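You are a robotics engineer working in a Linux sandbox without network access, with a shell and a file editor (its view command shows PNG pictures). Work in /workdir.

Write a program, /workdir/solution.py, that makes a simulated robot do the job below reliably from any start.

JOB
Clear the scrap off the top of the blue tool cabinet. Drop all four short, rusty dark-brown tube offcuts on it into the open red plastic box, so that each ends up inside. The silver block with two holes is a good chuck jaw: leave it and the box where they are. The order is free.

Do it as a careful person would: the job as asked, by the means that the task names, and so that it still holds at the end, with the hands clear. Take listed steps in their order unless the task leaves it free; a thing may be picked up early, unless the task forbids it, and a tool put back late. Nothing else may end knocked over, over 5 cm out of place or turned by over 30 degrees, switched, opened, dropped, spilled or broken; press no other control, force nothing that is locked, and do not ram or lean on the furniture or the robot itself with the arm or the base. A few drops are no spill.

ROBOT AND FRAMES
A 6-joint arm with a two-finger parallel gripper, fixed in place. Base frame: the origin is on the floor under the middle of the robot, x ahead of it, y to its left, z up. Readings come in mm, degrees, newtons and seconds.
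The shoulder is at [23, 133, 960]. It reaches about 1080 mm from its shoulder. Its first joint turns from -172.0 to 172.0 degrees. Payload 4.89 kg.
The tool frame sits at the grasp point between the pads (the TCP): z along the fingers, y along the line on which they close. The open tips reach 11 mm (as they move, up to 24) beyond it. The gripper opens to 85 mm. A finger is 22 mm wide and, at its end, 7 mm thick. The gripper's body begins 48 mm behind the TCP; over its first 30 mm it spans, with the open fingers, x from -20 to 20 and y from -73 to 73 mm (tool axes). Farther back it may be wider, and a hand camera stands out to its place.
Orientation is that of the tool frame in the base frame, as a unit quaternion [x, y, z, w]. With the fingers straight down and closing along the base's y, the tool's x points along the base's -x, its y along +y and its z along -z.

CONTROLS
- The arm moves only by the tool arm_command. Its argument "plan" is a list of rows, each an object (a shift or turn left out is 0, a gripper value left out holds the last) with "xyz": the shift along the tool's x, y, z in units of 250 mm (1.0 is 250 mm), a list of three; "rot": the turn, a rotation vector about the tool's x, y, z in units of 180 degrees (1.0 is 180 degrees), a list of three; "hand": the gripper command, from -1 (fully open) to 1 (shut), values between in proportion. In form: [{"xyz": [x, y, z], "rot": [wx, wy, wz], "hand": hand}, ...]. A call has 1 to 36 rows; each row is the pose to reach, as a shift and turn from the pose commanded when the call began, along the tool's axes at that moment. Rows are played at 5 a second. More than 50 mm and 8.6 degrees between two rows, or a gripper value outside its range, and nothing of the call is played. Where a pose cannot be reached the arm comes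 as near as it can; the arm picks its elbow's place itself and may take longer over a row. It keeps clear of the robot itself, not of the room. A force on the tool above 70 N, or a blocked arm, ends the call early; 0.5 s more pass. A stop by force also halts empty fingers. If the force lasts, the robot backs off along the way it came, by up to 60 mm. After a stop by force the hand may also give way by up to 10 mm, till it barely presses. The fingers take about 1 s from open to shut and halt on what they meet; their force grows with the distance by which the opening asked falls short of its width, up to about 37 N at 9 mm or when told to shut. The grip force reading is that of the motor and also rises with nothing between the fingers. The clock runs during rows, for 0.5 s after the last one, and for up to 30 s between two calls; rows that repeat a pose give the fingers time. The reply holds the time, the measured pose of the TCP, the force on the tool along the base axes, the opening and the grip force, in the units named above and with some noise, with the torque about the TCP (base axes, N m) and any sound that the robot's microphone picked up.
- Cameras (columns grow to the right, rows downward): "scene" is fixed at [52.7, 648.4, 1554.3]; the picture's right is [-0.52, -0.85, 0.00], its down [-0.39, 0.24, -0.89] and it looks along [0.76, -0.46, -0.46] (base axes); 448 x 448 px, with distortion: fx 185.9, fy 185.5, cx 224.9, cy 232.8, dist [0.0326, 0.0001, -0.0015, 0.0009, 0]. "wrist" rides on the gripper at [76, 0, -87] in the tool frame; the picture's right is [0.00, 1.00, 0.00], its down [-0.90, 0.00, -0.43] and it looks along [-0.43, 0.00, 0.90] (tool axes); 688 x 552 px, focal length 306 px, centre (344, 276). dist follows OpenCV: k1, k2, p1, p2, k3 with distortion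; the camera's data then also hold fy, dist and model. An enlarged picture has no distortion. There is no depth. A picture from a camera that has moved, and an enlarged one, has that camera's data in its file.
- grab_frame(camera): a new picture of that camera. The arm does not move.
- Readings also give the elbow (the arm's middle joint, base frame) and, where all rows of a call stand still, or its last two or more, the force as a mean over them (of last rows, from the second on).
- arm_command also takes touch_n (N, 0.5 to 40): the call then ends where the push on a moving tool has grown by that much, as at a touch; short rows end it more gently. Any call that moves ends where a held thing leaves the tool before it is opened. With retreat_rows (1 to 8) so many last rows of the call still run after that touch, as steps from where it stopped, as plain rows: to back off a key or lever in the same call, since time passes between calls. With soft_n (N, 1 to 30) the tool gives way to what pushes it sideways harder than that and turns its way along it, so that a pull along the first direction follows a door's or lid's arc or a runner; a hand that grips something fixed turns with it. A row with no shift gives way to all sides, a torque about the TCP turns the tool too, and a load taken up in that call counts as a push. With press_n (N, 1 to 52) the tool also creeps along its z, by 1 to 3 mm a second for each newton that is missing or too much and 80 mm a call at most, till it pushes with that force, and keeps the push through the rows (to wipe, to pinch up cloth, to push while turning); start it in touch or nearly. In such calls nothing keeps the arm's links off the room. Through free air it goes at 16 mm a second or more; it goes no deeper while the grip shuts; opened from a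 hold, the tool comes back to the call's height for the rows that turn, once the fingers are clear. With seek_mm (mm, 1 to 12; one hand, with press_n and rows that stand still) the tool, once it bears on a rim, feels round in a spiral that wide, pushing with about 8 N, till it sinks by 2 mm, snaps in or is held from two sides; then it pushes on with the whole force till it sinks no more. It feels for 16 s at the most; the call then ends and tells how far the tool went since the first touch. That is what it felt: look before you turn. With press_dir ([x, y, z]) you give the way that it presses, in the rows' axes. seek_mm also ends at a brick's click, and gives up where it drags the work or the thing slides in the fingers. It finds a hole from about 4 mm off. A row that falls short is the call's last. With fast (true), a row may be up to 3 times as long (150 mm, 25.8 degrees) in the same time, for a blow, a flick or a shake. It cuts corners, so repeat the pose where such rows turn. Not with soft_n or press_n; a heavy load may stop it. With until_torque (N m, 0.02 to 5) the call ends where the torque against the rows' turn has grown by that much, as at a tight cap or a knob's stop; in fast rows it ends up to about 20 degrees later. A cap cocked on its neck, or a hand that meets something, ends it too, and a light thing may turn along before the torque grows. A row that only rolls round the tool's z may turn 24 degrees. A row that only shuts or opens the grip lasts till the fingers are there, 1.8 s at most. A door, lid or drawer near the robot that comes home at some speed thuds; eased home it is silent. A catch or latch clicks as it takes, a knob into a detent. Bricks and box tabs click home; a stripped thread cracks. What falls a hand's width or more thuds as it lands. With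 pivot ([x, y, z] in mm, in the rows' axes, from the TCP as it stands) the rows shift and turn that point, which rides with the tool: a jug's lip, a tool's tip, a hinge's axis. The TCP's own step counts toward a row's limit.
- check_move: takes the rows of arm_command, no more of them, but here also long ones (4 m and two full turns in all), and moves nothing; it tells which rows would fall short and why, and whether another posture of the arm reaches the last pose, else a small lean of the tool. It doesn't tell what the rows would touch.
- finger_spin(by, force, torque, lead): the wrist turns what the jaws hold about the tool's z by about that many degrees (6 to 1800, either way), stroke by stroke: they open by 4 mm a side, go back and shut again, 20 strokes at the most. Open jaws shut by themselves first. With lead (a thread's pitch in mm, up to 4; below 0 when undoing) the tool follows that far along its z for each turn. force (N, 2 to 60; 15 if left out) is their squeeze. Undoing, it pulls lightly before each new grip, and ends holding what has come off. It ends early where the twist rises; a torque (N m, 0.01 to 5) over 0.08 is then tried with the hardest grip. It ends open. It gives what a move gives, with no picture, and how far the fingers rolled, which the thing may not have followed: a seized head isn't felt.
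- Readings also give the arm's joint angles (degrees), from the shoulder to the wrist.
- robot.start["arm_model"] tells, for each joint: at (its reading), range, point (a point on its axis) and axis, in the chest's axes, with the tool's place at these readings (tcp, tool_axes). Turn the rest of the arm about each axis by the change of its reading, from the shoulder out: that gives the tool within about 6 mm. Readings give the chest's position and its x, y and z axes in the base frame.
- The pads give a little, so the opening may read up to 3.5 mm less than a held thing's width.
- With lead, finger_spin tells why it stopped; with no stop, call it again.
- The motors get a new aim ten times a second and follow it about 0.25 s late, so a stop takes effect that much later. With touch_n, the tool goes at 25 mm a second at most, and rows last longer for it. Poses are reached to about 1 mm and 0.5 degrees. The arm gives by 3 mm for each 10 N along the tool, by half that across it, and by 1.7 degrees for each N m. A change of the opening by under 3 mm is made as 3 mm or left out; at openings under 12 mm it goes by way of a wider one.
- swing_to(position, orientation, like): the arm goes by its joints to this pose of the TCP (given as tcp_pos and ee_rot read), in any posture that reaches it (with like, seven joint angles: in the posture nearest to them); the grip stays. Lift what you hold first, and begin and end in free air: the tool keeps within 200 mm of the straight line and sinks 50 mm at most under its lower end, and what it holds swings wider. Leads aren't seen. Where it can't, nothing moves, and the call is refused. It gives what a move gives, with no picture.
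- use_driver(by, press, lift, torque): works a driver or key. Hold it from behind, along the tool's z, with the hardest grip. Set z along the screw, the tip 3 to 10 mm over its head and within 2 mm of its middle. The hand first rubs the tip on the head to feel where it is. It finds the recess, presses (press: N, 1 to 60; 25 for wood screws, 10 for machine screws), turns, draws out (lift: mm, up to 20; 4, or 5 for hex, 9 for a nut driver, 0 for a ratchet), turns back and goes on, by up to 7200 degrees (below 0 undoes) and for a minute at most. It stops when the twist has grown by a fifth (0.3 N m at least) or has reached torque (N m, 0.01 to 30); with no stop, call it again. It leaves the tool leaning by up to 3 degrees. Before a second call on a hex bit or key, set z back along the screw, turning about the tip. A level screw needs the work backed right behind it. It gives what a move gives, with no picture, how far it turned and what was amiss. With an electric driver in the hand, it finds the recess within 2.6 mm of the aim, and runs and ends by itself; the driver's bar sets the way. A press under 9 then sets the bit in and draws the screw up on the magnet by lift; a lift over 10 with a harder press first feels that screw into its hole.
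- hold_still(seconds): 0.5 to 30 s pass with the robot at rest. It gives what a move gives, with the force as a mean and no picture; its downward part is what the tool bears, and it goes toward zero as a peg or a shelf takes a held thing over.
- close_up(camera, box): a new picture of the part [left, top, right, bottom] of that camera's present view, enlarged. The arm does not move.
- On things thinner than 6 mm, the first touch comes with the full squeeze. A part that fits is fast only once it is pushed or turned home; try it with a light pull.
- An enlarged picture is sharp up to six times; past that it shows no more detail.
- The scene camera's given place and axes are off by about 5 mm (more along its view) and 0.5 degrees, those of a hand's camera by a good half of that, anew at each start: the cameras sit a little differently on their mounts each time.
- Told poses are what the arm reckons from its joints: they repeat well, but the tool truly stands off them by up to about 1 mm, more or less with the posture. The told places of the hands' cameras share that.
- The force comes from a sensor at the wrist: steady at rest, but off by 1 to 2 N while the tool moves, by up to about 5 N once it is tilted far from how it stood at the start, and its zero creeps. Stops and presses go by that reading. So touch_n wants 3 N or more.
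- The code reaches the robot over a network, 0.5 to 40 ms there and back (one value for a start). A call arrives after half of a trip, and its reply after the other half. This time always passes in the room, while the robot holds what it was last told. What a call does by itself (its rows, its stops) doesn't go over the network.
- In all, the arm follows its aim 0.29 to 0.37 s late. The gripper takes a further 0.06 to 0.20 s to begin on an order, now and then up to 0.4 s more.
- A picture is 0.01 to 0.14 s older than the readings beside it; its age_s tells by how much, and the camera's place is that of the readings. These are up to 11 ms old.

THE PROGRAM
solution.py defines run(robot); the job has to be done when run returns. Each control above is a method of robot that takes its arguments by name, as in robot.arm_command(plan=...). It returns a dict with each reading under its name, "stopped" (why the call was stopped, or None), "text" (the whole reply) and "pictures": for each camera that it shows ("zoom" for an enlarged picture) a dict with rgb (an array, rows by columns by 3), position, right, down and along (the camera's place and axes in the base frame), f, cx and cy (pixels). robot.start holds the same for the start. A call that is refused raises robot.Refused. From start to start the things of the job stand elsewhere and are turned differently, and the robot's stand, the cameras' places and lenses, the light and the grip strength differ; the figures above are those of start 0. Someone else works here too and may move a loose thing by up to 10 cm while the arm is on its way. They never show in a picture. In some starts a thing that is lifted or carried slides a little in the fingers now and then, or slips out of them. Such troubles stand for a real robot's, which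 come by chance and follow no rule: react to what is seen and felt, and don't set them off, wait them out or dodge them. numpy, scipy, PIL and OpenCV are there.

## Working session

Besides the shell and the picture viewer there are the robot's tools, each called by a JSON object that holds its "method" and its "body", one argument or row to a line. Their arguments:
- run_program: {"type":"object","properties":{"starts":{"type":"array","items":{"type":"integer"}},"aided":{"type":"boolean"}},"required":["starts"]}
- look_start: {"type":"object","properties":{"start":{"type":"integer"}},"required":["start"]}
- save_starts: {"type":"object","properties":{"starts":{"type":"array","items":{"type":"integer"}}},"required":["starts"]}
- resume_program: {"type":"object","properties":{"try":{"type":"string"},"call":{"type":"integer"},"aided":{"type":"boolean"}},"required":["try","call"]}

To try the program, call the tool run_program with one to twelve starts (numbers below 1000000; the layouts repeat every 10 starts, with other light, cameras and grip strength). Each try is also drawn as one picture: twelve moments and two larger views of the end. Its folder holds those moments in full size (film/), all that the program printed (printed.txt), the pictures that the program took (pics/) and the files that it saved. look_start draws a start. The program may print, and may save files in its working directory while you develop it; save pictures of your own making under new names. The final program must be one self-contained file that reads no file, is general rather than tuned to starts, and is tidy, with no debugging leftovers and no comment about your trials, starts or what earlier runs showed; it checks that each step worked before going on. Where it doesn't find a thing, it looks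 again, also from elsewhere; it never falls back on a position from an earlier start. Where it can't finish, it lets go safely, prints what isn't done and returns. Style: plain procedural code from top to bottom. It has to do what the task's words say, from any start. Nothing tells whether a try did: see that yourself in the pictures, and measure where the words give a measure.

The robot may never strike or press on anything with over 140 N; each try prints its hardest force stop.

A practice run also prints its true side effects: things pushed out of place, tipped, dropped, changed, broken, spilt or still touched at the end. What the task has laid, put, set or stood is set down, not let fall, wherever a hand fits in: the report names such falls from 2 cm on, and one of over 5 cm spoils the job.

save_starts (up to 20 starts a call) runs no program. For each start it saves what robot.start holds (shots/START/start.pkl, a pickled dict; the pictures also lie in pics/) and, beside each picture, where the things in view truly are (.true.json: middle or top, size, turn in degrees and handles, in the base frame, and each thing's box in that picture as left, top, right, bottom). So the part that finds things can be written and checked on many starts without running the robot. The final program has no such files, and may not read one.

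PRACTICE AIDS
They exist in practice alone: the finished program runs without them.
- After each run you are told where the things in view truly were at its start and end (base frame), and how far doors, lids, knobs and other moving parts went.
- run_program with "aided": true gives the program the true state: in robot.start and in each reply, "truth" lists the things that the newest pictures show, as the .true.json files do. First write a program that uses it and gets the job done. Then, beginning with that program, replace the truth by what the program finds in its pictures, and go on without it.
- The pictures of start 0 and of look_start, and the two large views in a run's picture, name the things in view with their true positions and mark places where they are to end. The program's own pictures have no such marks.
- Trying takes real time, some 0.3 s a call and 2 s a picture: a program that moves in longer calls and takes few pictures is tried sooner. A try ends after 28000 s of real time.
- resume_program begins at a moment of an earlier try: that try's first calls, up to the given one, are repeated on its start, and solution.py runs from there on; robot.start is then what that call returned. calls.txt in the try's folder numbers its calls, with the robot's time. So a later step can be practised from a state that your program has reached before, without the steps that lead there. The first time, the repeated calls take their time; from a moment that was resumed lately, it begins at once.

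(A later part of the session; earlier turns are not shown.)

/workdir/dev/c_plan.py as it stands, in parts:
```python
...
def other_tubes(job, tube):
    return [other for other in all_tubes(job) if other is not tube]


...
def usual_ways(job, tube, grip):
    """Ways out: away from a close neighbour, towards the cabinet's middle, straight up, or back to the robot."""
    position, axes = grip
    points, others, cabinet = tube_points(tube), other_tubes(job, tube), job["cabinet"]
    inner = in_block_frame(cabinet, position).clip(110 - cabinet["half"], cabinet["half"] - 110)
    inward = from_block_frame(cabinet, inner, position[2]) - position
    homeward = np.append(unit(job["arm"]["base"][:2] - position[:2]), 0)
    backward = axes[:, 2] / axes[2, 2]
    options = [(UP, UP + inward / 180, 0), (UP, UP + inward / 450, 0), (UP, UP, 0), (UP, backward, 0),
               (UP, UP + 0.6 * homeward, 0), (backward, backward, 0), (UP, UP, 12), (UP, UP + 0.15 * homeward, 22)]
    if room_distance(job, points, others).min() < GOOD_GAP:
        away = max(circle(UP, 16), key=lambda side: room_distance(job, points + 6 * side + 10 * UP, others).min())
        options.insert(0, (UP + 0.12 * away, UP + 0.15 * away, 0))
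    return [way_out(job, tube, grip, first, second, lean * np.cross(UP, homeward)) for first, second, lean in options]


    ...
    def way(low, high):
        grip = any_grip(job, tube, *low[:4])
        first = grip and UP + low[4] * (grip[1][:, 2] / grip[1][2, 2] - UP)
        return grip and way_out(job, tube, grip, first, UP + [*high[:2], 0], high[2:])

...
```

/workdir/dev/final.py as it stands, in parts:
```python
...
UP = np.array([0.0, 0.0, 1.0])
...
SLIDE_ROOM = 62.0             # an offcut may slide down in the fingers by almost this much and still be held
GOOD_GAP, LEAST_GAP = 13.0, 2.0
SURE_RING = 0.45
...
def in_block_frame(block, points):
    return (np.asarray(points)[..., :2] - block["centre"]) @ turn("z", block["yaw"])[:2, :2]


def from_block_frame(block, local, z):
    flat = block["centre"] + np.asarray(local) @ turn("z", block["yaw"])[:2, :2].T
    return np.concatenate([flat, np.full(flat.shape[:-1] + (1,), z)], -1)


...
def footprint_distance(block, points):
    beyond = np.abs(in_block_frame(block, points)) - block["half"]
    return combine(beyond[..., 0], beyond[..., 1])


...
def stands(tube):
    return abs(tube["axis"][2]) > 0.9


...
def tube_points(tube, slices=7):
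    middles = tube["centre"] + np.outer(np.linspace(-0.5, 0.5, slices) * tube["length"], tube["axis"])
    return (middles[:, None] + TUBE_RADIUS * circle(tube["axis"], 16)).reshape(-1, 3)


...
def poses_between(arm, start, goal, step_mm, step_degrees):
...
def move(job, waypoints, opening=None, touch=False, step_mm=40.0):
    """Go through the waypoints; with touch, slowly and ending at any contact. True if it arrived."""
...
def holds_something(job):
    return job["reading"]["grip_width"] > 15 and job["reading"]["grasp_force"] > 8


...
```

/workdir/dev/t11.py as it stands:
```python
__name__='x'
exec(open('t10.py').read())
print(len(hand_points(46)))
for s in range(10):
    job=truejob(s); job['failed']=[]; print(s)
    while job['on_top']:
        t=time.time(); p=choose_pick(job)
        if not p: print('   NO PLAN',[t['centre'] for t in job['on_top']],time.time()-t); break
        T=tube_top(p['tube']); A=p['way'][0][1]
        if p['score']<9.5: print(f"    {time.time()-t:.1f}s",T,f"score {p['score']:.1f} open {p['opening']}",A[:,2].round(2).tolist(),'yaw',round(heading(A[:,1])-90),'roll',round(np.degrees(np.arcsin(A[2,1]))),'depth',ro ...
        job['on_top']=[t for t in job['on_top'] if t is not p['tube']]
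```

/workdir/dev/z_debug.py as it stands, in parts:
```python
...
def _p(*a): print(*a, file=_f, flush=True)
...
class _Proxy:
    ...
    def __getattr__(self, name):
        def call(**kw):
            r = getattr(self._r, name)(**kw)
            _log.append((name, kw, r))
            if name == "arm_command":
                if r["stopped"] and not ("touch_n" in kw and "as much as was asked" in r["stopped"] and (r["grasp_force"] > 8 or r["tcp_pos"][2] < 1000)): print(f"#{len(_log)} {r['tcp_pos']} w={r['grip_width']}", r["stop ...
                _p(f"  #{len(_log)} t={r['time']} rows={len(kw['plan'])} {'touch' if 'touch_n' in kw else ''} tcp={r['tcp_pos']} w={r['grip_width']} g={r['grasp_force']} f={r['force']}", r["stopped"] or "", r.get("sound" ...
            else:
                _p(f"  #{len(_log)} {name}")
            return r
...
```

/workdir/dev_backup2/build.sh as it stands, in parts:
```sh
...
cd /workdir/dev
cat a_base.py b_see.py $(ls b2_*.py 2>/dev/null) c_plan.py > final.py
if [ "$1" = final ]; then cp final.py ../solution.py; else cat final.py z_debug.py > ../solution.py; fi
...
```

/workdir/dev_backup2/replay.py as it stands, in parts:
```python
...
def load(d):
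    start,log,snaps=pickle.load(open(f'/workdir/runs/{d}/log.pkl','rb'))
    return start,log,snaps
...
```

```bash
cd /workdir/dev; cp ../solution.py /workdir/dev/final_v022.py; python3 - <<'E'
def sub(f,a,b):
    s=open(f).read(); assert s.count(a)==1,(f,a); open(f,'w').write(s.replace(a,b))
sub('c_plan.py','''    """Ways out: away from a close neighbour, towards the cabinet's middle, straight up, or back to the robot."""
    position, axes = grip
    points, others, cabinet = tube_points(tube), other_tubes(job, tube), job["cabinet"]
    inner = in_block_frame(cabinet, position).clip(110 - cabinet["half"], cabinet["half"] - 110)
    inward = from_block_frame(cabinet, inner, position[2]) - position
''','''    """Ways out: away from a close neighbour, away from the cabinet's edges, straight up, or back to the robot."""
    position, axes = grip
    points, others, cabinet = tube_points(tube), other_tubes(job, tube), job["cabinet"]
    inner = cabinet["half"] - np.where(cabinet["half"] > cabinet["half"].min(), END_MARGIN, SIDE_MARGIN)
    inward = from_block_frame(cabinet, in_block_frame(cabinet, position).clip(-inner, inner), position[2]) - position
''')
sub('c_plan.py','''    options = [(UP, UP + inward / 180, 0), (UP, UP + inward / 450, 0), (UP, UP, 0), (UP, backward, 0),
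               (UP, UP + 0.6 * homeward, 0), (backward, backward, 0), (UP, UP, 12), (UP, UP + 0.15 * homeward, 22)]
''','''    options = [(UP, UP + share * inward / 180, 0) for share in (1, 0.6, 0.25, 0)]
    options += [(UP, backward, 0), (UP, UP + 0.6 * homeward, 0), (backward, backward, 0),
                (UP, UP, 12), (UP, UP + 0.15 * homeward, 22)]
''')
sub('a_base.py','''GOOD_GAP, LEAST_GAP''','''SIDE_MARGIN, END_MARGIN = 195.0, 130.0  # a raised offcut is kept this far from the cabinet's edges
GOOD_GAP, LEAST_GAP''')
E
cat > x_drop.py <<'E'


# practice only: let go at random points of the way out
_withdraw = withdraw
_drops = []
def withdraw(job, way):
    rng = np.random.default_rng(int(abs(job["mount"][0]) * 1e6) % 100000 + job["lifted"])
    if holds_something(job) and len(_drops) < 7 and rng.random() < 0.75:
        poses = poses_between(job["arm"], way[1], way[2], 10, 7)
        p, a = poses[int(rng.uniform(0.35, 1.0) * len(poses))]
        a = a @ Rotation.from_rotvec(rng.normal(size=3) * 3, degrees=True).as_matrix()
        move(job, [way[1], (p, a)], step_mm=25)
        _drops.append(p)
        _p("DROP", len(_log), p.round().tolist())
        move(job, [way[2]], 44, step_mm=8)
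        return False
    return _withdraw(job, way)
E
./build.sh; python3 t11.py; cat final.py x_drop.py z_debug.py > ../solution.py; sed -i 's/if r\["stopped"\] and not (/if r["stopped"] and "held thing left" not in r["stopped"] and not (/; s/        if name == "recheck" and not r: .*/        pass/' ../solution.py; python3 -m py_compile ../solution.py; rm -rf ../__pycache__
```

```text
2212
0
1
2
3
    0.5s [ 959.   27. 1050.] score 9.0 open 58 [0.4, 0.08, -0.91] yaw 12 roll 0 depth 30 [ 856.8   26.6 1255.8] [0.4, 0.08, -0.91]
4
    0.6s [ 553.  -51. 1018.] score 8.4 open 58 [0.03, -0.41, -0.91] yaw -86 roll 0 depth 27 [ 631.6  -50.9 1225.4] [0.03, -0.41, -0.91]
5
6
    0.8s [ 690.   -4. 1050.] score 9.0 open 58 [0.07, -0.4, -0.91] yaw -80 roll 0 depth 19 [ 690.    -4.  1263.9] [0.07, -0.4, -0.91]
7
8
9
    2.1s [ 885. -228. 1010.] score 5.5 open 46 [0.16, -0.23, -0.96] yaw -55 roll 0 depth 19 [ 885.  -228.  1225.7] [0.34, -0.28, -0.9]
```

{"method": "run_program", "body": {
  "starts": [50,51,52,53,54,55,56,57,18,29]
}}

```text
start 50: the program ran to its end; ended at 756 s after 243 calls; force stops 0; side effects: offcut on the floor; offcut on the floor; picture: runs/023_start50/film.png
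truly, at the start (base frame, mm): rusty offcut middle [743.0, 9.0, 985.0], turned 22.0 degrees; scrap box middle [760.0, -246.0, 1045.0], turned 0.0 degrees; rusty offcut middle [576.0, 48.0, 989.0], turned -63.0 degrees; rusty offcut middle [657.0, 165.0, 1005.0], turned -90.0 degrees; rusty offcut middle [611.0, 167.0, 997.0], turned -4.0 degrees
truly, at the end (base frame, mm): rusty offcut middle [748.0, -232.0, 979.0], turned 61.0 degrees; scrap box middle [760.0, -249.0, 1045.0], turned 0.0 degrees; rusty offcut middle [749.0, -157.0, 979.0], turned 74.0 degrees; rusty offcut middle [380.0, 295.0, 15.0], turned 74.0 degrees
truly, parts that move: top tool cabinet drawer slides from 0 (shut) to 375 (open) mm: 0 at the start, 0 to 0 on the way, 0 at the end; second tool cabinet drawer slides from 0 (shut) to 375 (open) mm: 0 at the start, 0 to 0 on the way, 0 at the end; third tool cabinet drawer slides from 0 (shut) to 375 (open) mm: 0 at the start, 0 to 0 on the way, 0 at the end; fourth tool cabinet drawer slides from 0 (shut) to 375 (open) mm: 0 at the start, 0 to 0 on the way, 0 at the end
push None
push None
push None
Not done: 2 of 4 offcuts seen in the box, 0 on the cabinet.

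start 51: the program ran to its end; ended at 748 s after 255 calls; force stops 0; side effects: offcut on the floor; picture: runs/023_start51/film.png
truly, at the start (base frame, mm): rusty offcut middle [864.0, 208.0, 985.0], turned -98.0 degrees; scrap box middle [814.0, -230.0, 1045.0], turned 0.0 degrees; rusty offcut middle [563.0, 45.0, 989.0], turned -176.0 degrees; rusty offcut middle [939.0, 205.0, 1005.0], turned -158.0 degrees; rusty offcut middle [569.0, 128.0, 997.0], turned -8.0 degrees
truly, at the end (base frame, mm): rusty offcut middle [776.0, -137.0, 989.0], turned -44.0 degrees; scrap box middle [814.0, -230.0, 1045.0], turned 0.0 degrees; rusty offcut middle [776.0, -217.0, 979.0], turned -137.0 degrees; rusty offcut middle [861.0, -138.0, 979.0], turned -85.0 degrees
truly, parts that move: top tool cabinet drawer slides from 0 (shut) to 375 (open) mm: 0 at the start, 0 to 0 on the way, 0 at the end; second tool cabinet drawer slides from 0 (shut) to 375 (open) mm: 0 at the start, 0 to 0 on the way, 0 at the end; third tool cabinet drawer slides from 0 (shut) to 375 (open) mm: 0 at the start, 0 to 0 on the way, 0 at the end; fourth tool cabinet drawer slides from 0 (shut) to 375 (open) mm: 0 at the start, 0 to 0 on the way, 0 at the end
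push None
push None
push None
Not done: 3 of 4 offcuts seen in the box, 0 on the cabinet.

start 52: the program ran to its end; ended at 872 s after 295 calls; force stops 0; side effects: offcut on the floor; picture: runs/023_start52/film.png
truly, at the start (base frame, mm): rusty offcut middle [750.0, 137.0, 985.0], turned 172.0 degrees; scrap box middle [625.0, -280.0, 1045.0], turned 0.0 degrees; rusty offcut middle [597.0, 88.0, 989.0], turned 22.0 degrees; rusty offcut middle [834.0, -46.0, 1005.0], turned -90.0 degrees; rusty offcut middle [577.0, 159.0, 997.0], turned 73.0 degrees; soft chuck jaw middle [615.0, 40.0, 980.0], turned 0.0 degrees
truly, at the end (base frame, mm): rusty offcut middle [583.0, -241.0, 989.0], turned -7.0 degrees; scrap box middle [625.0, -280.0, 1045.0], turned 0.0 degrees; rusty offcut middle [687.0, -288.0, 979.0], turned -76.0 degrees; rusty offcut middle [638.0, -189.0, 1001.0], turned 73.0 degrees; soft chuck jaw middle [616.0, 40.0, 980.0], turned -1.0 degrees
truly, parts that move: top tool cabinet drawer slides from 0 (shut) to 375 (open) mm: 0 at the start, 0 to 0 on the way, 0 at the end; second tool cabinet drawer slides from 0 (shut) to 375 (open) mm: 0 at the start, 0 to 0 on the way, 0 at the end; third tool cabinet drawer slides from 0 (shut) to 375 (open) mm: 0 at the start, 0 to 0 on the way, 0 at the end; fourth tool cabinet drawer slides from 0 (shut) to 375 (open) mm: 0 at the start, 0 to 0 on the way, 0 at the end
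search None
push (array([572.2, -53.5, 989.1]), array([482.2, -53.5, 989.1]))
push None
push None
push None
Not done: 3 of 4 offcuts seen in the box, 0 on the cabinet.

start 53: the program ran to its end; ended at 580 s after 186 calls; force stops 0; side effects: none; picture: runs/023_start53/film.png
truly, at the start (base frame, mm): rusty offcut middle [719.0, 156.0, 985.0], turned 99.0 degrees; scrap box middle [760.0, -241.0, 1045.0], turned 0.0 degrees; rusty offcut middle [579.0, 103.0, 989.0], turned -89.0 degrees; rusty offcut middle [959.0, 27.0, 1005.0], turned -81.0 degrees; rusty offcut middle [634.0, 65.0, 997.0], turned -8.0 degrees
truly, at the end (base frame, mm): rusty offcut middle [748.0, -128.0, 989.0], turned 130.0 degrees; scrap box middle [763.0, -250.0, 1045.0], turned 0.0 degrees; rusty offcut middle [743.0, -197.0, 979.0], turned 118.0 degrees; rusty offcut middle [711.0, -299.0, 979.0], turned -65.0 degrees; rusty offcut middle [705.0, -157.0, 979.0], turned 169.0 degrees
truly, parts that move: top tool cabinet drawer slides from 0 (shut) to 375 (open) mm: 0 at the start, 0 to 0 on the way, 0 at the end; second tool cabinet drawer slides from 0 (shut) to 375 (open) mm: 0 at the start, 0 to 0 on the way, 0 at the end; third tool cabinet drawer slides from 0 (shut) to 375 (open) mm: 0 at the start, 0 to 0 on the way, 0 at the end; fourth tool cabinet drawer slides from 0 (shut) to 375 (open) mm: 0 at the start, 0 to 0 on the way, 0 at the end
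Done: all 4 offcuts are in the box.

start 54: the program ran to its end; ended at 543 s after 188 calls; force stops 0; side effects: none; picture: runs/023_start54/film.png
truly, at the start (base frame, mm): rusty offcut middle [753.0, -43.0, 985.0], turned -91.0 degrees; scrap box middle [632.0, -282.0, 1045.0], turned 180.0 degrees; rusty offcut middle [553.0, -51.0, 989.0], turned 175.0 degrees; rusty offcut middle [811.0, -11.0, 1005.0], turned -161.0 degrees; rusty offcut middle [509.0, 18.0, 997.0], turned -110.0 degrees; soft chuck jaw middle [586.0, 40.0, 980.0], turned 0.0 degrees
truly, at the end (base frame, mm): rusty offcut middle [647.0, -297.0, 979.0], turned -96.0 degrees; scrap box middle [632.0, -282.0, 1045.0], turned 180.0 degrees; rusty offcut middle [636.0, -372.0, 979.0], turned 68.0 degrees; rusty offcut middle [677.0, -189.0, 979.0], turned 112.0 degrees; rusty offcut middle [586.0, -185.0, 979.0], turned -47.0 degrees; soft chuck jaw middle [586.0, 40.0, 980.0], turned 0.0 degrees; top tool cabinet drawer middle [561.0, -150.0, 872.0], slid to 0.0 (shut 0.0, open 375.0)
truly, parts that move: top tool cabinet drawer slides from 0 (shut) to 375 (open) mm: 0 at the start, 0 to 0 on the way, 0 at the end; second tool cabinet drawer slides from 0 (shut) to 375 (open) mm: 0 at the start, 0 to 0 on the way, 0 at the end; third tool cabinet drawer slides from 0 (shut) to 375 (open) mm: 0 at the start, 0 to 0 on the way, 0 at the end; fourth tool cabinet drawer slides from 0 (shut) to 375 (open) mm: 0 at the start, 0 to 0 on the way, 0 at the end
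search None
search 6.3
Done: all 4 offcuts are in the box.

start 55: the program ran to its end; ended at 1069 s after 337 calls; force stops 0; side effects: offcut on the floor; picture: runs/023_start55/film.png
truly, at the start (base frame, mm): rusty offcut middle [797.0, 187.0, 985.0], turned -66.0 degrees; scrap box middle [747.0, -230.0, 1045.0], turned 0.0 degrees; rusty offcut middle [544.0, 163.0, 989.0], turned -117.0 degrees; rusty offcut middle [717.0, 143.0, 1005.0], turned -119.0 degrees; rusty offcut middle [621.0, 50.0, 997.0], turned 3.0 degrees
truly, at the end (base frame, mm): scrap box middle [747.0, -230.0, 1045.0], turned 0.0 degrees; rusty offcut middle [733.0, -139.0, 993.0], turned -117.0 degrees; rusty offcut middle [706.0, -190.0, 1009.0], turned -119.0 degrees; rusty offcut middle [786.0, -231.0, 979.0], turned 134.0 degrees
truly, parts that move: top tool cabinet drawer slides from 0 (shut) to 375 (open) mm: 0 at the start, 0 to 0 on the way, 0 at the end; second tool cabinet drawer slides from 0 (shut) to 375 (open) mm: 0 at the start, 0 to 0 on the way, 0 at the end; third tool cabinet drawer slides from 0 (shut) to 375 (open) mm: 0 at the start, 0 to 0 on the way, 0 at the end; fourth tool cabinet drawer slides from 0 (shut) to 375 (open) mm: 0 at the start, 0 to 0 on the way, 0 at the end
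PUT BACK
search 7.1
push None
push None
push None
Not done: 3 of 4 offcuts seen in the box, 0 on the cabinet.

start 56: the program ran to its end; ended at 977 s after 310 calls; force stops 0; side effects: none; picture: runs/023_start56/film.png
truly, at the start (base frame, mm): rusty offcut middle [797.0, 150.0, 985.0], turned 16.0 degrees; scrap box middle [753.0, -241.0, 1045.0], turned -180.0 degrees; rusty offcut middle [546.0, -105.0, 989.0], turned 45.0 degrees; rusty offcut middle [690.0, -4.0, 1005.0], turned -175.0 degrees; rusty offcut middle [526.0, -17.0, 997.0], turned 31.0 degrees
truly, at the end (base frame, mm): rusty offcut middle [787.0, -151.0, 979.0], turned -95.0 degrees; scrap box middle [753.0, -242.0, 1045.0], turned -180.0 degrees; rusty offcut middle [768.0, -306.0, 979.0], turned 174.0 degrees; rusty offcut middle [773.0, -15.0, 975.0], turned -76.0 degrees; rusty offcut middle [635.0, -15.0, 975.0], turned -103.0 degrees; soft chuck jaw middle [728.0, 41.0, 980.0], turned 2.0 degrees; top tool cabinet drawer middle [611.0, -150.0, 872.0], slid to 0.0 (shut 0.0, open 375.0)
truly, parts that move: top tool cabinet drawer slides from 0 (shut) to 375 (open) mm: 0 at the start, 0 to 0 on the way, 0 at the end; second tool cabinet drawer slides from 0 (shut) to 375 (open) mm: 0 at the start, 0 to 0 on the way, 0 at the end; third tool cabinet drawer slides from 0 (shut) to 375 (open) mm: 0 at the start, 0 to 0 on the way, 0 at the end; fourth tool cabinet drawer slides from 0 (shut) to 375 (open) mm: 0 at the start, 0 to 0 on the way, 0 at the end
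#84 [603.3, 86.5, 1009.4] w=54.0  the force on the tool chang
#124 [606.2, 94.5, 1008.0] w=54.5  the force on the tool chang
search 6.4
search 6.2
#281 [582.3, 1.8, 1000.7] w=44.0  the force on the tool chang
search 6.5
search 5.8
search 6.4
Not done: 2 of 4 offcuts seen in the box, 2 on the cabinet.

start 57: the program ran to its end; ended at 427 s after 159 calls; force stops 0; side effects: none; picture: runs/023_start57/film.png
truly, at the start (base frame, mm): rusty offcut middle [714.0, -19.0, 985.0], turned 45.0 degrees; scrap box middle [826.0, -330.0, 1045.0], turned 0.0 degrees; rusty offcut middle [563.0, -283.0, 989.0], turned 144.0 degrees; rusty offcut middle [801.0, -66.0, 1005.0], turned -156.0 degrees; rusty offcut middle [589.0, 8.0, 997.0], turned 166.0 degrees
truly, at the end (base frame, mm): rusty offcut middle [814.0, -212.0, 979.0], turned 32.0 degrees; scrap box middle [827.0, -332.0, 1045.0], turned 0.0 degrees; rusty offcut middle [783.0, -321.0, 979.0], turned 30.0 degrees; rusty offcut middle [851.0, -305.0, 1009.0], turned -65.0 degrees; rusty offcut middle [759.0, -238.0, 979.0], turned 114.0 degrees; soft chuck jaw middle [816.0, -10.0, 980.0], turned 0.0 degrees; top tool cabinet drawer middle [661.0, -200.0, 872.0], slid to 0.0 (shut 0.0, open 375.0)
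truly, parts that move: top tool cabinet drawer slides from 0 (shut) to 375 (open) mm: 0 at the start, 0 to 0 on the way, 0 at the end; second tool cabinet drawer slides from 0 (shut) to 375 (open) mm: 0 at the start, 0 to 0 on the way, 0 at the end; third tool cabinet drawer slides from 0 (shut) to 375 (open) mm: 0 at the start, 0 to 0 on the way, 0 at the end; fourth tool cabinet drawer slides from 0 (shut) to 375 (open) mm: 0 at the start, 0 to 0 on the way, 0 at the end
Done: all 4 offcuts are in the box.

start 18: the program ran to its end; ended at 553 s after 194 calls; force stops 0; side effects: none; picture: runs/023_start18/film.png
truly, at the start (base frame, mm): rusty offcut middle [780.0, -88.0, 985.0], turned -26.0 degrees; scrap box middle [705.0, -293.0, 1045.0], turned -87.0 degrees; rusty offcut middle [625.0, 74.0, 989.0], turned -156.0 degrees; rusty offcut middle [891.0, -27.0, 1005.0], turned -49.0 degrees; rusty offcut middle [626.0, -2.0, 997.0], turned -63.0 degrees
truly, at the end (base frame, mm): rusty offcut middle [835.0, -311.0, 979.0], turned 54.0 degrees; scrap box middle [705.0, -293.0, 1045.0], turned -87.0 degrees; rusty offcut middle [709.0, -249.0, 979.0], turned -111.0 degrees; rusty offcut middle [641.0, -307.0, 979.0], turned -49.0 degrees; rusty offcut middle [694.0, -334.0, 1001.0], turned 62.0 degrees
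truly, parts that move: top tool cabinet drawer slides from 0 (shut) to 375 (open) mm: 0 at the start, 0 to 0 on the way, 0 at the end; second tool cabinet drawer slides from 0 (shut) to 375 (open) mm: 0 at the start, 0 to 0 on the way, 0 at the end; third tool cabinet drawer slides from 0 (shut) to 375 (open) mm: 0 at the start, 0 to 0 on the way, 0 at the end; fourth tool cabinet drawer slides from 0 (shut) to 375 (open) mm: 0 at the start, 0 to 0 on the way, 0 at the end
Done: all 4 offcuts are in the box.

start 29: the program ran to its end; ended at 635 s after 226 calls; force stops 0; side effects: none; picture: runs/023_start29/film.png
truly, at the start (base frame, mm): rusty offcut middle [885.0, -228.0, 985.0], turned -98.0 degrees; scrap box middle [650.0, -256.0, 1045.0], turned -177.0 degrees; rusty offcut middle [707.0, 6.0, 989.0], turned -58.0 degrees; rusty offcut middle [664.0, 129.0, 1005.0], turned -20.0 degrees; rusty offcut middle [549.0, 141.0, 997.0], turned 94.0 degrees
truly, at the end (base frame, mm): scrap box middle [650.0, -256.0, 1045.0], turned -177.0 degrees; rusty offcut middle [688.0, -216.0, 993.0], turned -57.0 degrees; rusty offcut middle [605.0, -193.0, 979.0], turned 20.0 degrees; rusty offcut middle [667.0, -295.0, 979.0], turned -149.0 degrees; soft chuck jaw middle [704.0, 67.0, 980.0], turned 10.0 degrees
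truly, parts that move: top tool cabinet drawer slides from 0 (shut) to 375 (open) mm: 0 at the start, 0 to 0 on the way, 0 at the end; second tool cabinet drawer slides from 0 (shut) to 375 (open) mm: 0 at the start, 0 to 0 on the way, 0 at the end; third tool cabinet drawer slides from 0 (shut) to 375 (open) mm: 0 at the start, 0 to 0 on the way, 0 at the end; fourth tool cabinet drawer slides from 0 (shut) to 375 (open) mm: 0 at the start, 0 to 0 on the way, 0 at the end
push None
push None
push None
Not done: 3 of 4 offcuts seen in the box, 0 on the cabinet.
```

```bash
cd /workdir/dev; cat > t28.py <<'E'
__name__='x'
exec(open('replay.py').read())
import os,re,sys
for d in sorted(glob.glob(f'/workdir/runs/{sys.argv[1]}*')):
    n=os.path.basename(d); start,log,snaps=load(n); print(n)
    for m in re.finditer(r'DROP (\d+) (\[.*\])',open(d+'/log.txt').read()):
        k=int(m[1]); p=np.array(eval(m[2]))
        before=[s for c,s in snaps if c<k][-1]; after=[(c,s) for c,s in snaps if c>k]
        nxt=next((j for j in range(k,len(log)) if log[j][0]=='arm_command' and 'touch_n' in log[j][1]),len(log))
        a=[s for c,s in after if c<=nxt][-1] if any(c<=nxt for c,s in after) else after[0][1]
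        old=before['on_top']+before['in_box']; now=a['on_top']+a['in_box']
        new=[t for t in now if min(np.linalg.norm(t['centre']-u['centre']) for u in old)>12]
        gone=[t for t in old if min(np.linalg.norm(t['centre']-u['centre']) for u in now)>12]
        print(' ',k,''.join(('S' if stands(t) else 'L')+f"{t['length']:.0f}" for t in gone),f"h{p[2]-960:.0f} edge {-footprint_distance(a['cabinet'],p):.0f} box {footprint_distance(a['box'],p):.0f} jaw {footprint_distance(a['jaw'],p):.0f} ->",'LOST' if len(now)<len(old) else '',*[('S' if stands(t) else 'L')+f" d{np.linalg.norm((t['centre']-p)[:2]):.0f} edge {-footprint_distance(a['cabinet'],t['centre']):.0f} box {footprint_distance(a['box'],t['centre']):.0f};" for t in new])
E
python3 t28.py 023
```

```text
023_start18
  13 S74 h220 edge 130 box 143 jaw 32 ->  L d86 edge 207 box 63;
  29 S60 h255 edge 121 box 151 jaw 15 ->  L d156 edge 42 box 236;
  45 S92 h250 edge 145 box 111 jaw 7 ->  L d111 edge 39 box 73;
  62 L60 h244 edge 126 box 146 jaw 10 ->  L d202 edge 18 box 252;
  116 S52L74 h198 edge 175 box 44 jaw 70 ->  L d70 edge 194 box 71; L d161 edge 25 box 94;
  133 L74L92 h178 edge 157 box 100 jaw 51 ->  L d112 edge 58 box 158; L d249 edge 163 box -148;
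  150 L76 h166 edge 125 box 150 jaw 73 ->  S d39 edge 135 box 138;
023_start29
  13 S75 h241 edge 103 box 128 jaw 12 ->  L d116 edge 40 box 198;
  29 S92 h207 edge 83 box 147 jaw 14 ->  L d63 edge 69 box 165;
  64 L93L76 h159 edge 85 box 148 jaw 45 ->  L d32 edge 102 box 130; L d57 edge 51 box 180;
  81 L76 h154 edge 115 box 117 jaw 24 ->  L d43 edge 105 box 116;
  98 L76 h207 edge 127 box 103 jaw -1 ->  L d48 edge 129 box 96;
  134 L76 h154 edge 105 box 103 jaw 70 ->  L d72 edge 61 box 174;
  167 S49 h184 edge 42 box 87 jaw 316 -> LOST
023_start50
  13 S58 h236 edge 129 box 97 jaw 12 -> LOST
  37 S90S76 h194 edge 57 box 169 jaw 40 -> LOST L d50 edge 97 box 128;
  62  h192 edge 91 box 129 jaw 80 -> 
  86 S50 h151 edge 168 box 58 jaw 47 ->  L d168 edge 36 box 49;
  130 L53L63 h152 edge 35 box 51 jaw 152 ->  L d199 edge 30 box 41; L d119 edge 109 box 116;
023_start51
  13 S58 h210 edge 131 box 77 jaw 95 ->  L d78 edge 106 box 154;
  29 S73 h202 edge 112 box 146 jaw 112 ->  L d38 edge 93 box 117;
  74 L76 h223 edge 67 box 107 jaw 157 ->  L d15 edge 72 box 116;
  95 L61 h157 edge 127 box 98 jaw 97 ->  L d6 edge 132 box 96;
  133 L75 h253 edge 166 box 93 jaw 32 ->  L d122 edge 46 box 213;
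  169 S94 h266 edge 103 box 156 jaw 20 -> LOST
023_start52
  13 S51 h255 edge 124 box 136 jaw 33 ->  L d159 edge 89 box 131;
  43 S59L52 h226 edge 119 box 140 jaw 4 -> LOST L d104 edge 86 box 106;
  67 S91 h205 edge 84 box 41 jaw 155 ->  L d41 edge 49 box 80;
  92 L52 h242 edge 159 box 100 jaw 5 ->  S d126 edge 96 box 17;
  117 L89 h206 edge 117 box 61 jaw 114 ->  S d47 edge 162 box 47;
  141 S91 h266 edge 187 box 48 jaw 67 ->  L d184 edge 54 box 207;
  166 L91 h161 edge 95 box 165 jaw 78 ->  L d72 edge 23 box 236;
023_start53
  13 S75 h227 edge 125 box 96 jaw 12 ->  L d56 edge 98 box 124;
  36 S57 h177 edge 32 box 70 jaw 144 ->  L d174 edge 50 box 170;
  50 S90 h288 edge 119 box 68 jaw 78 ->  S d4 edge 116 box 66;
  64 S91 h213 edge 156 box 65 jaw 51 ->  S d2 edge 154 box 66;
  78 S90 h283 edge 155 box 66 jaw 38 ->  L d65 edge 136 box 33;
  93 L78 h252 edge 63 box 158 jaw 20 ->  L d148 edge 122 box 24;
  124 L59 h251 edge 135 box 86 jaw 20 ->  L d63 edge 129 box 93;
023_start54
  13 S74 h197 edge 129 box 101 jaw 5 ->  L d30 edge 148 box 78;
  27 S91 h215 edge 69 box 78 jaw 187 ->  L d30 edge 50 box 108;
  58 S50 h157 edge 153 box 41 jaw 120 ->  L d17 edge 158 box 58;
  73 L50 h227 edge 143 box 118 jaw 98 ->  L d52 edge 124 box 137;
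  88 L51 h213 edge 107 box 154 jaw 74 ->  L d74 edge 58 box 203;
  119 S58 h174 edge 150 box 33 jaw 73 ->  L d57 edge 207 box 37;
  143 L57 h172 edge 64 box 197 jaw 58 ->  L d125 edge 26 box 234;
023_start55
  13  h226 edge 171 box 81 jaw 44 -> 
  85 S52 h216 edge 104 box 156 jaw 21 -> LOST
  110 L75 h265 edge 112 box 94 jaw 99 ->  L d32 edge 143 box 88;
  135 L74 h234 edge 173 box 87 jaw 27 ->  L d99 edge 159 box 47;
  160  h247 edge 194 box 48 jaw 56 -> 
  185 L73 h214 edge 182 box 64 jaw 40 ->  L d37 edge 210 box 50;
  210  h146 edge 207 box 53 jaw 50 -> 
023_start56
  13 S73 h261 edge 115 box 25 jaw 92 ->  L d51 edge 134 box 72;
  27 S53 h193 edge 87 box 133 jaw 36 ->  L d160 edge 112 box 100;
  43 S57 h227 edge 80 box 33 jaw 180 ->  L d207 edge 31 box 82;
  70 S91 h196 edge 175 box 46 jaw 25 ->  L d78 edge 155 box 26;
  99 L60 h219 edge 31 box 82 jaw 380 ->  L d22 edge 48 box 65;
  148 L74L51 h159 edge 158 box 63 jaw 32 ->  L d109 edge 57 box 164; L d62 edge 107 box 50;
  165 L51L43 h167 edge 101 box 120 jaw 41 ->  L d85 edge 121 box 46; L d31 edge 101 box 119;
023_start57
  22 S54 h165 edge 78 box 59 jaw 264 ->  L d102 edge 30 box 107;
  36 S75 h247 edge 129 box 130 jaw 76 ->  L d45 edge 84 box 175;
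  50 S51 h197 edge 170 box 90 jaw 54 ->  S d59 edge 215 box 45;
  118 S52L73 h164 edge 215 box 45 jaw 62 ->  L d115 edge 107 box 152; L d153 edge 206 box -70;
  133 L51 h219 edge 130 box 130 jaw 47 ->  L d165 edge 94 box 44;
```

```bash
cd /workdir/dev; ls; md5sum final_v022.py /workdir/solution.py; cat build.sh; wc -l a_base.py b_see.py b2_lying.py c_plan.py; ls /workdir
```

```text
a_base.py
audit.py
b2_lying.py
b_see.py
build.sh
c_plan.py
data.py
final.py
final_v022.py
jobs.pkl
lying.py
lying_0.pkl
lying_1.pkl
lying_2.pkl
o1.txt
o2.txt
p1.py
p2.py
replay.py
t1.py
t10.py
t11.py
t12.py
t13.py
t14.py
t15.py
t16.py
t17.py
t18.py
t19.py
t2.py
t20.py
t21.py
t22.py
t23.py
t24.py
t25.py
t26.py
t27.py
t28.py
t3.py
t4.py
t5.py
t6.py
t7.py
t8.py
t9.py
x_drop.py
x_lay.py
x_lay2.py
x_resume.py
x_scatter.py
x_wall.py
z_debug.py
59ff2f39ef90daa1ca48a0dae76e23fa  final_v022.py
6a2dbf477b4c16fac7a4c74b20e69464  /workdir/solution.py
#!/bin/bash
cd /workdir/dev
cat a_base.py b_see.py $(ls b2_*.py 2>/dev/null) c_plan.py > final.py
if [ "$1" = final ]; then cp final.py ../solution.py; else cat final.py z_debug.py > ../solution.py; fi
python3 -m py_compile ../solution.py && rm -rf ../__pycache__
  267 a_base.py
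  401 b_see.py
  110 b2_lying.py
  600 c_plan.py
 1378 total
dev
dev_backup1
dev_backup2
hull.py
kin.py
m1.py
mont.py
pics
runs
shots
solution.py
start0
```

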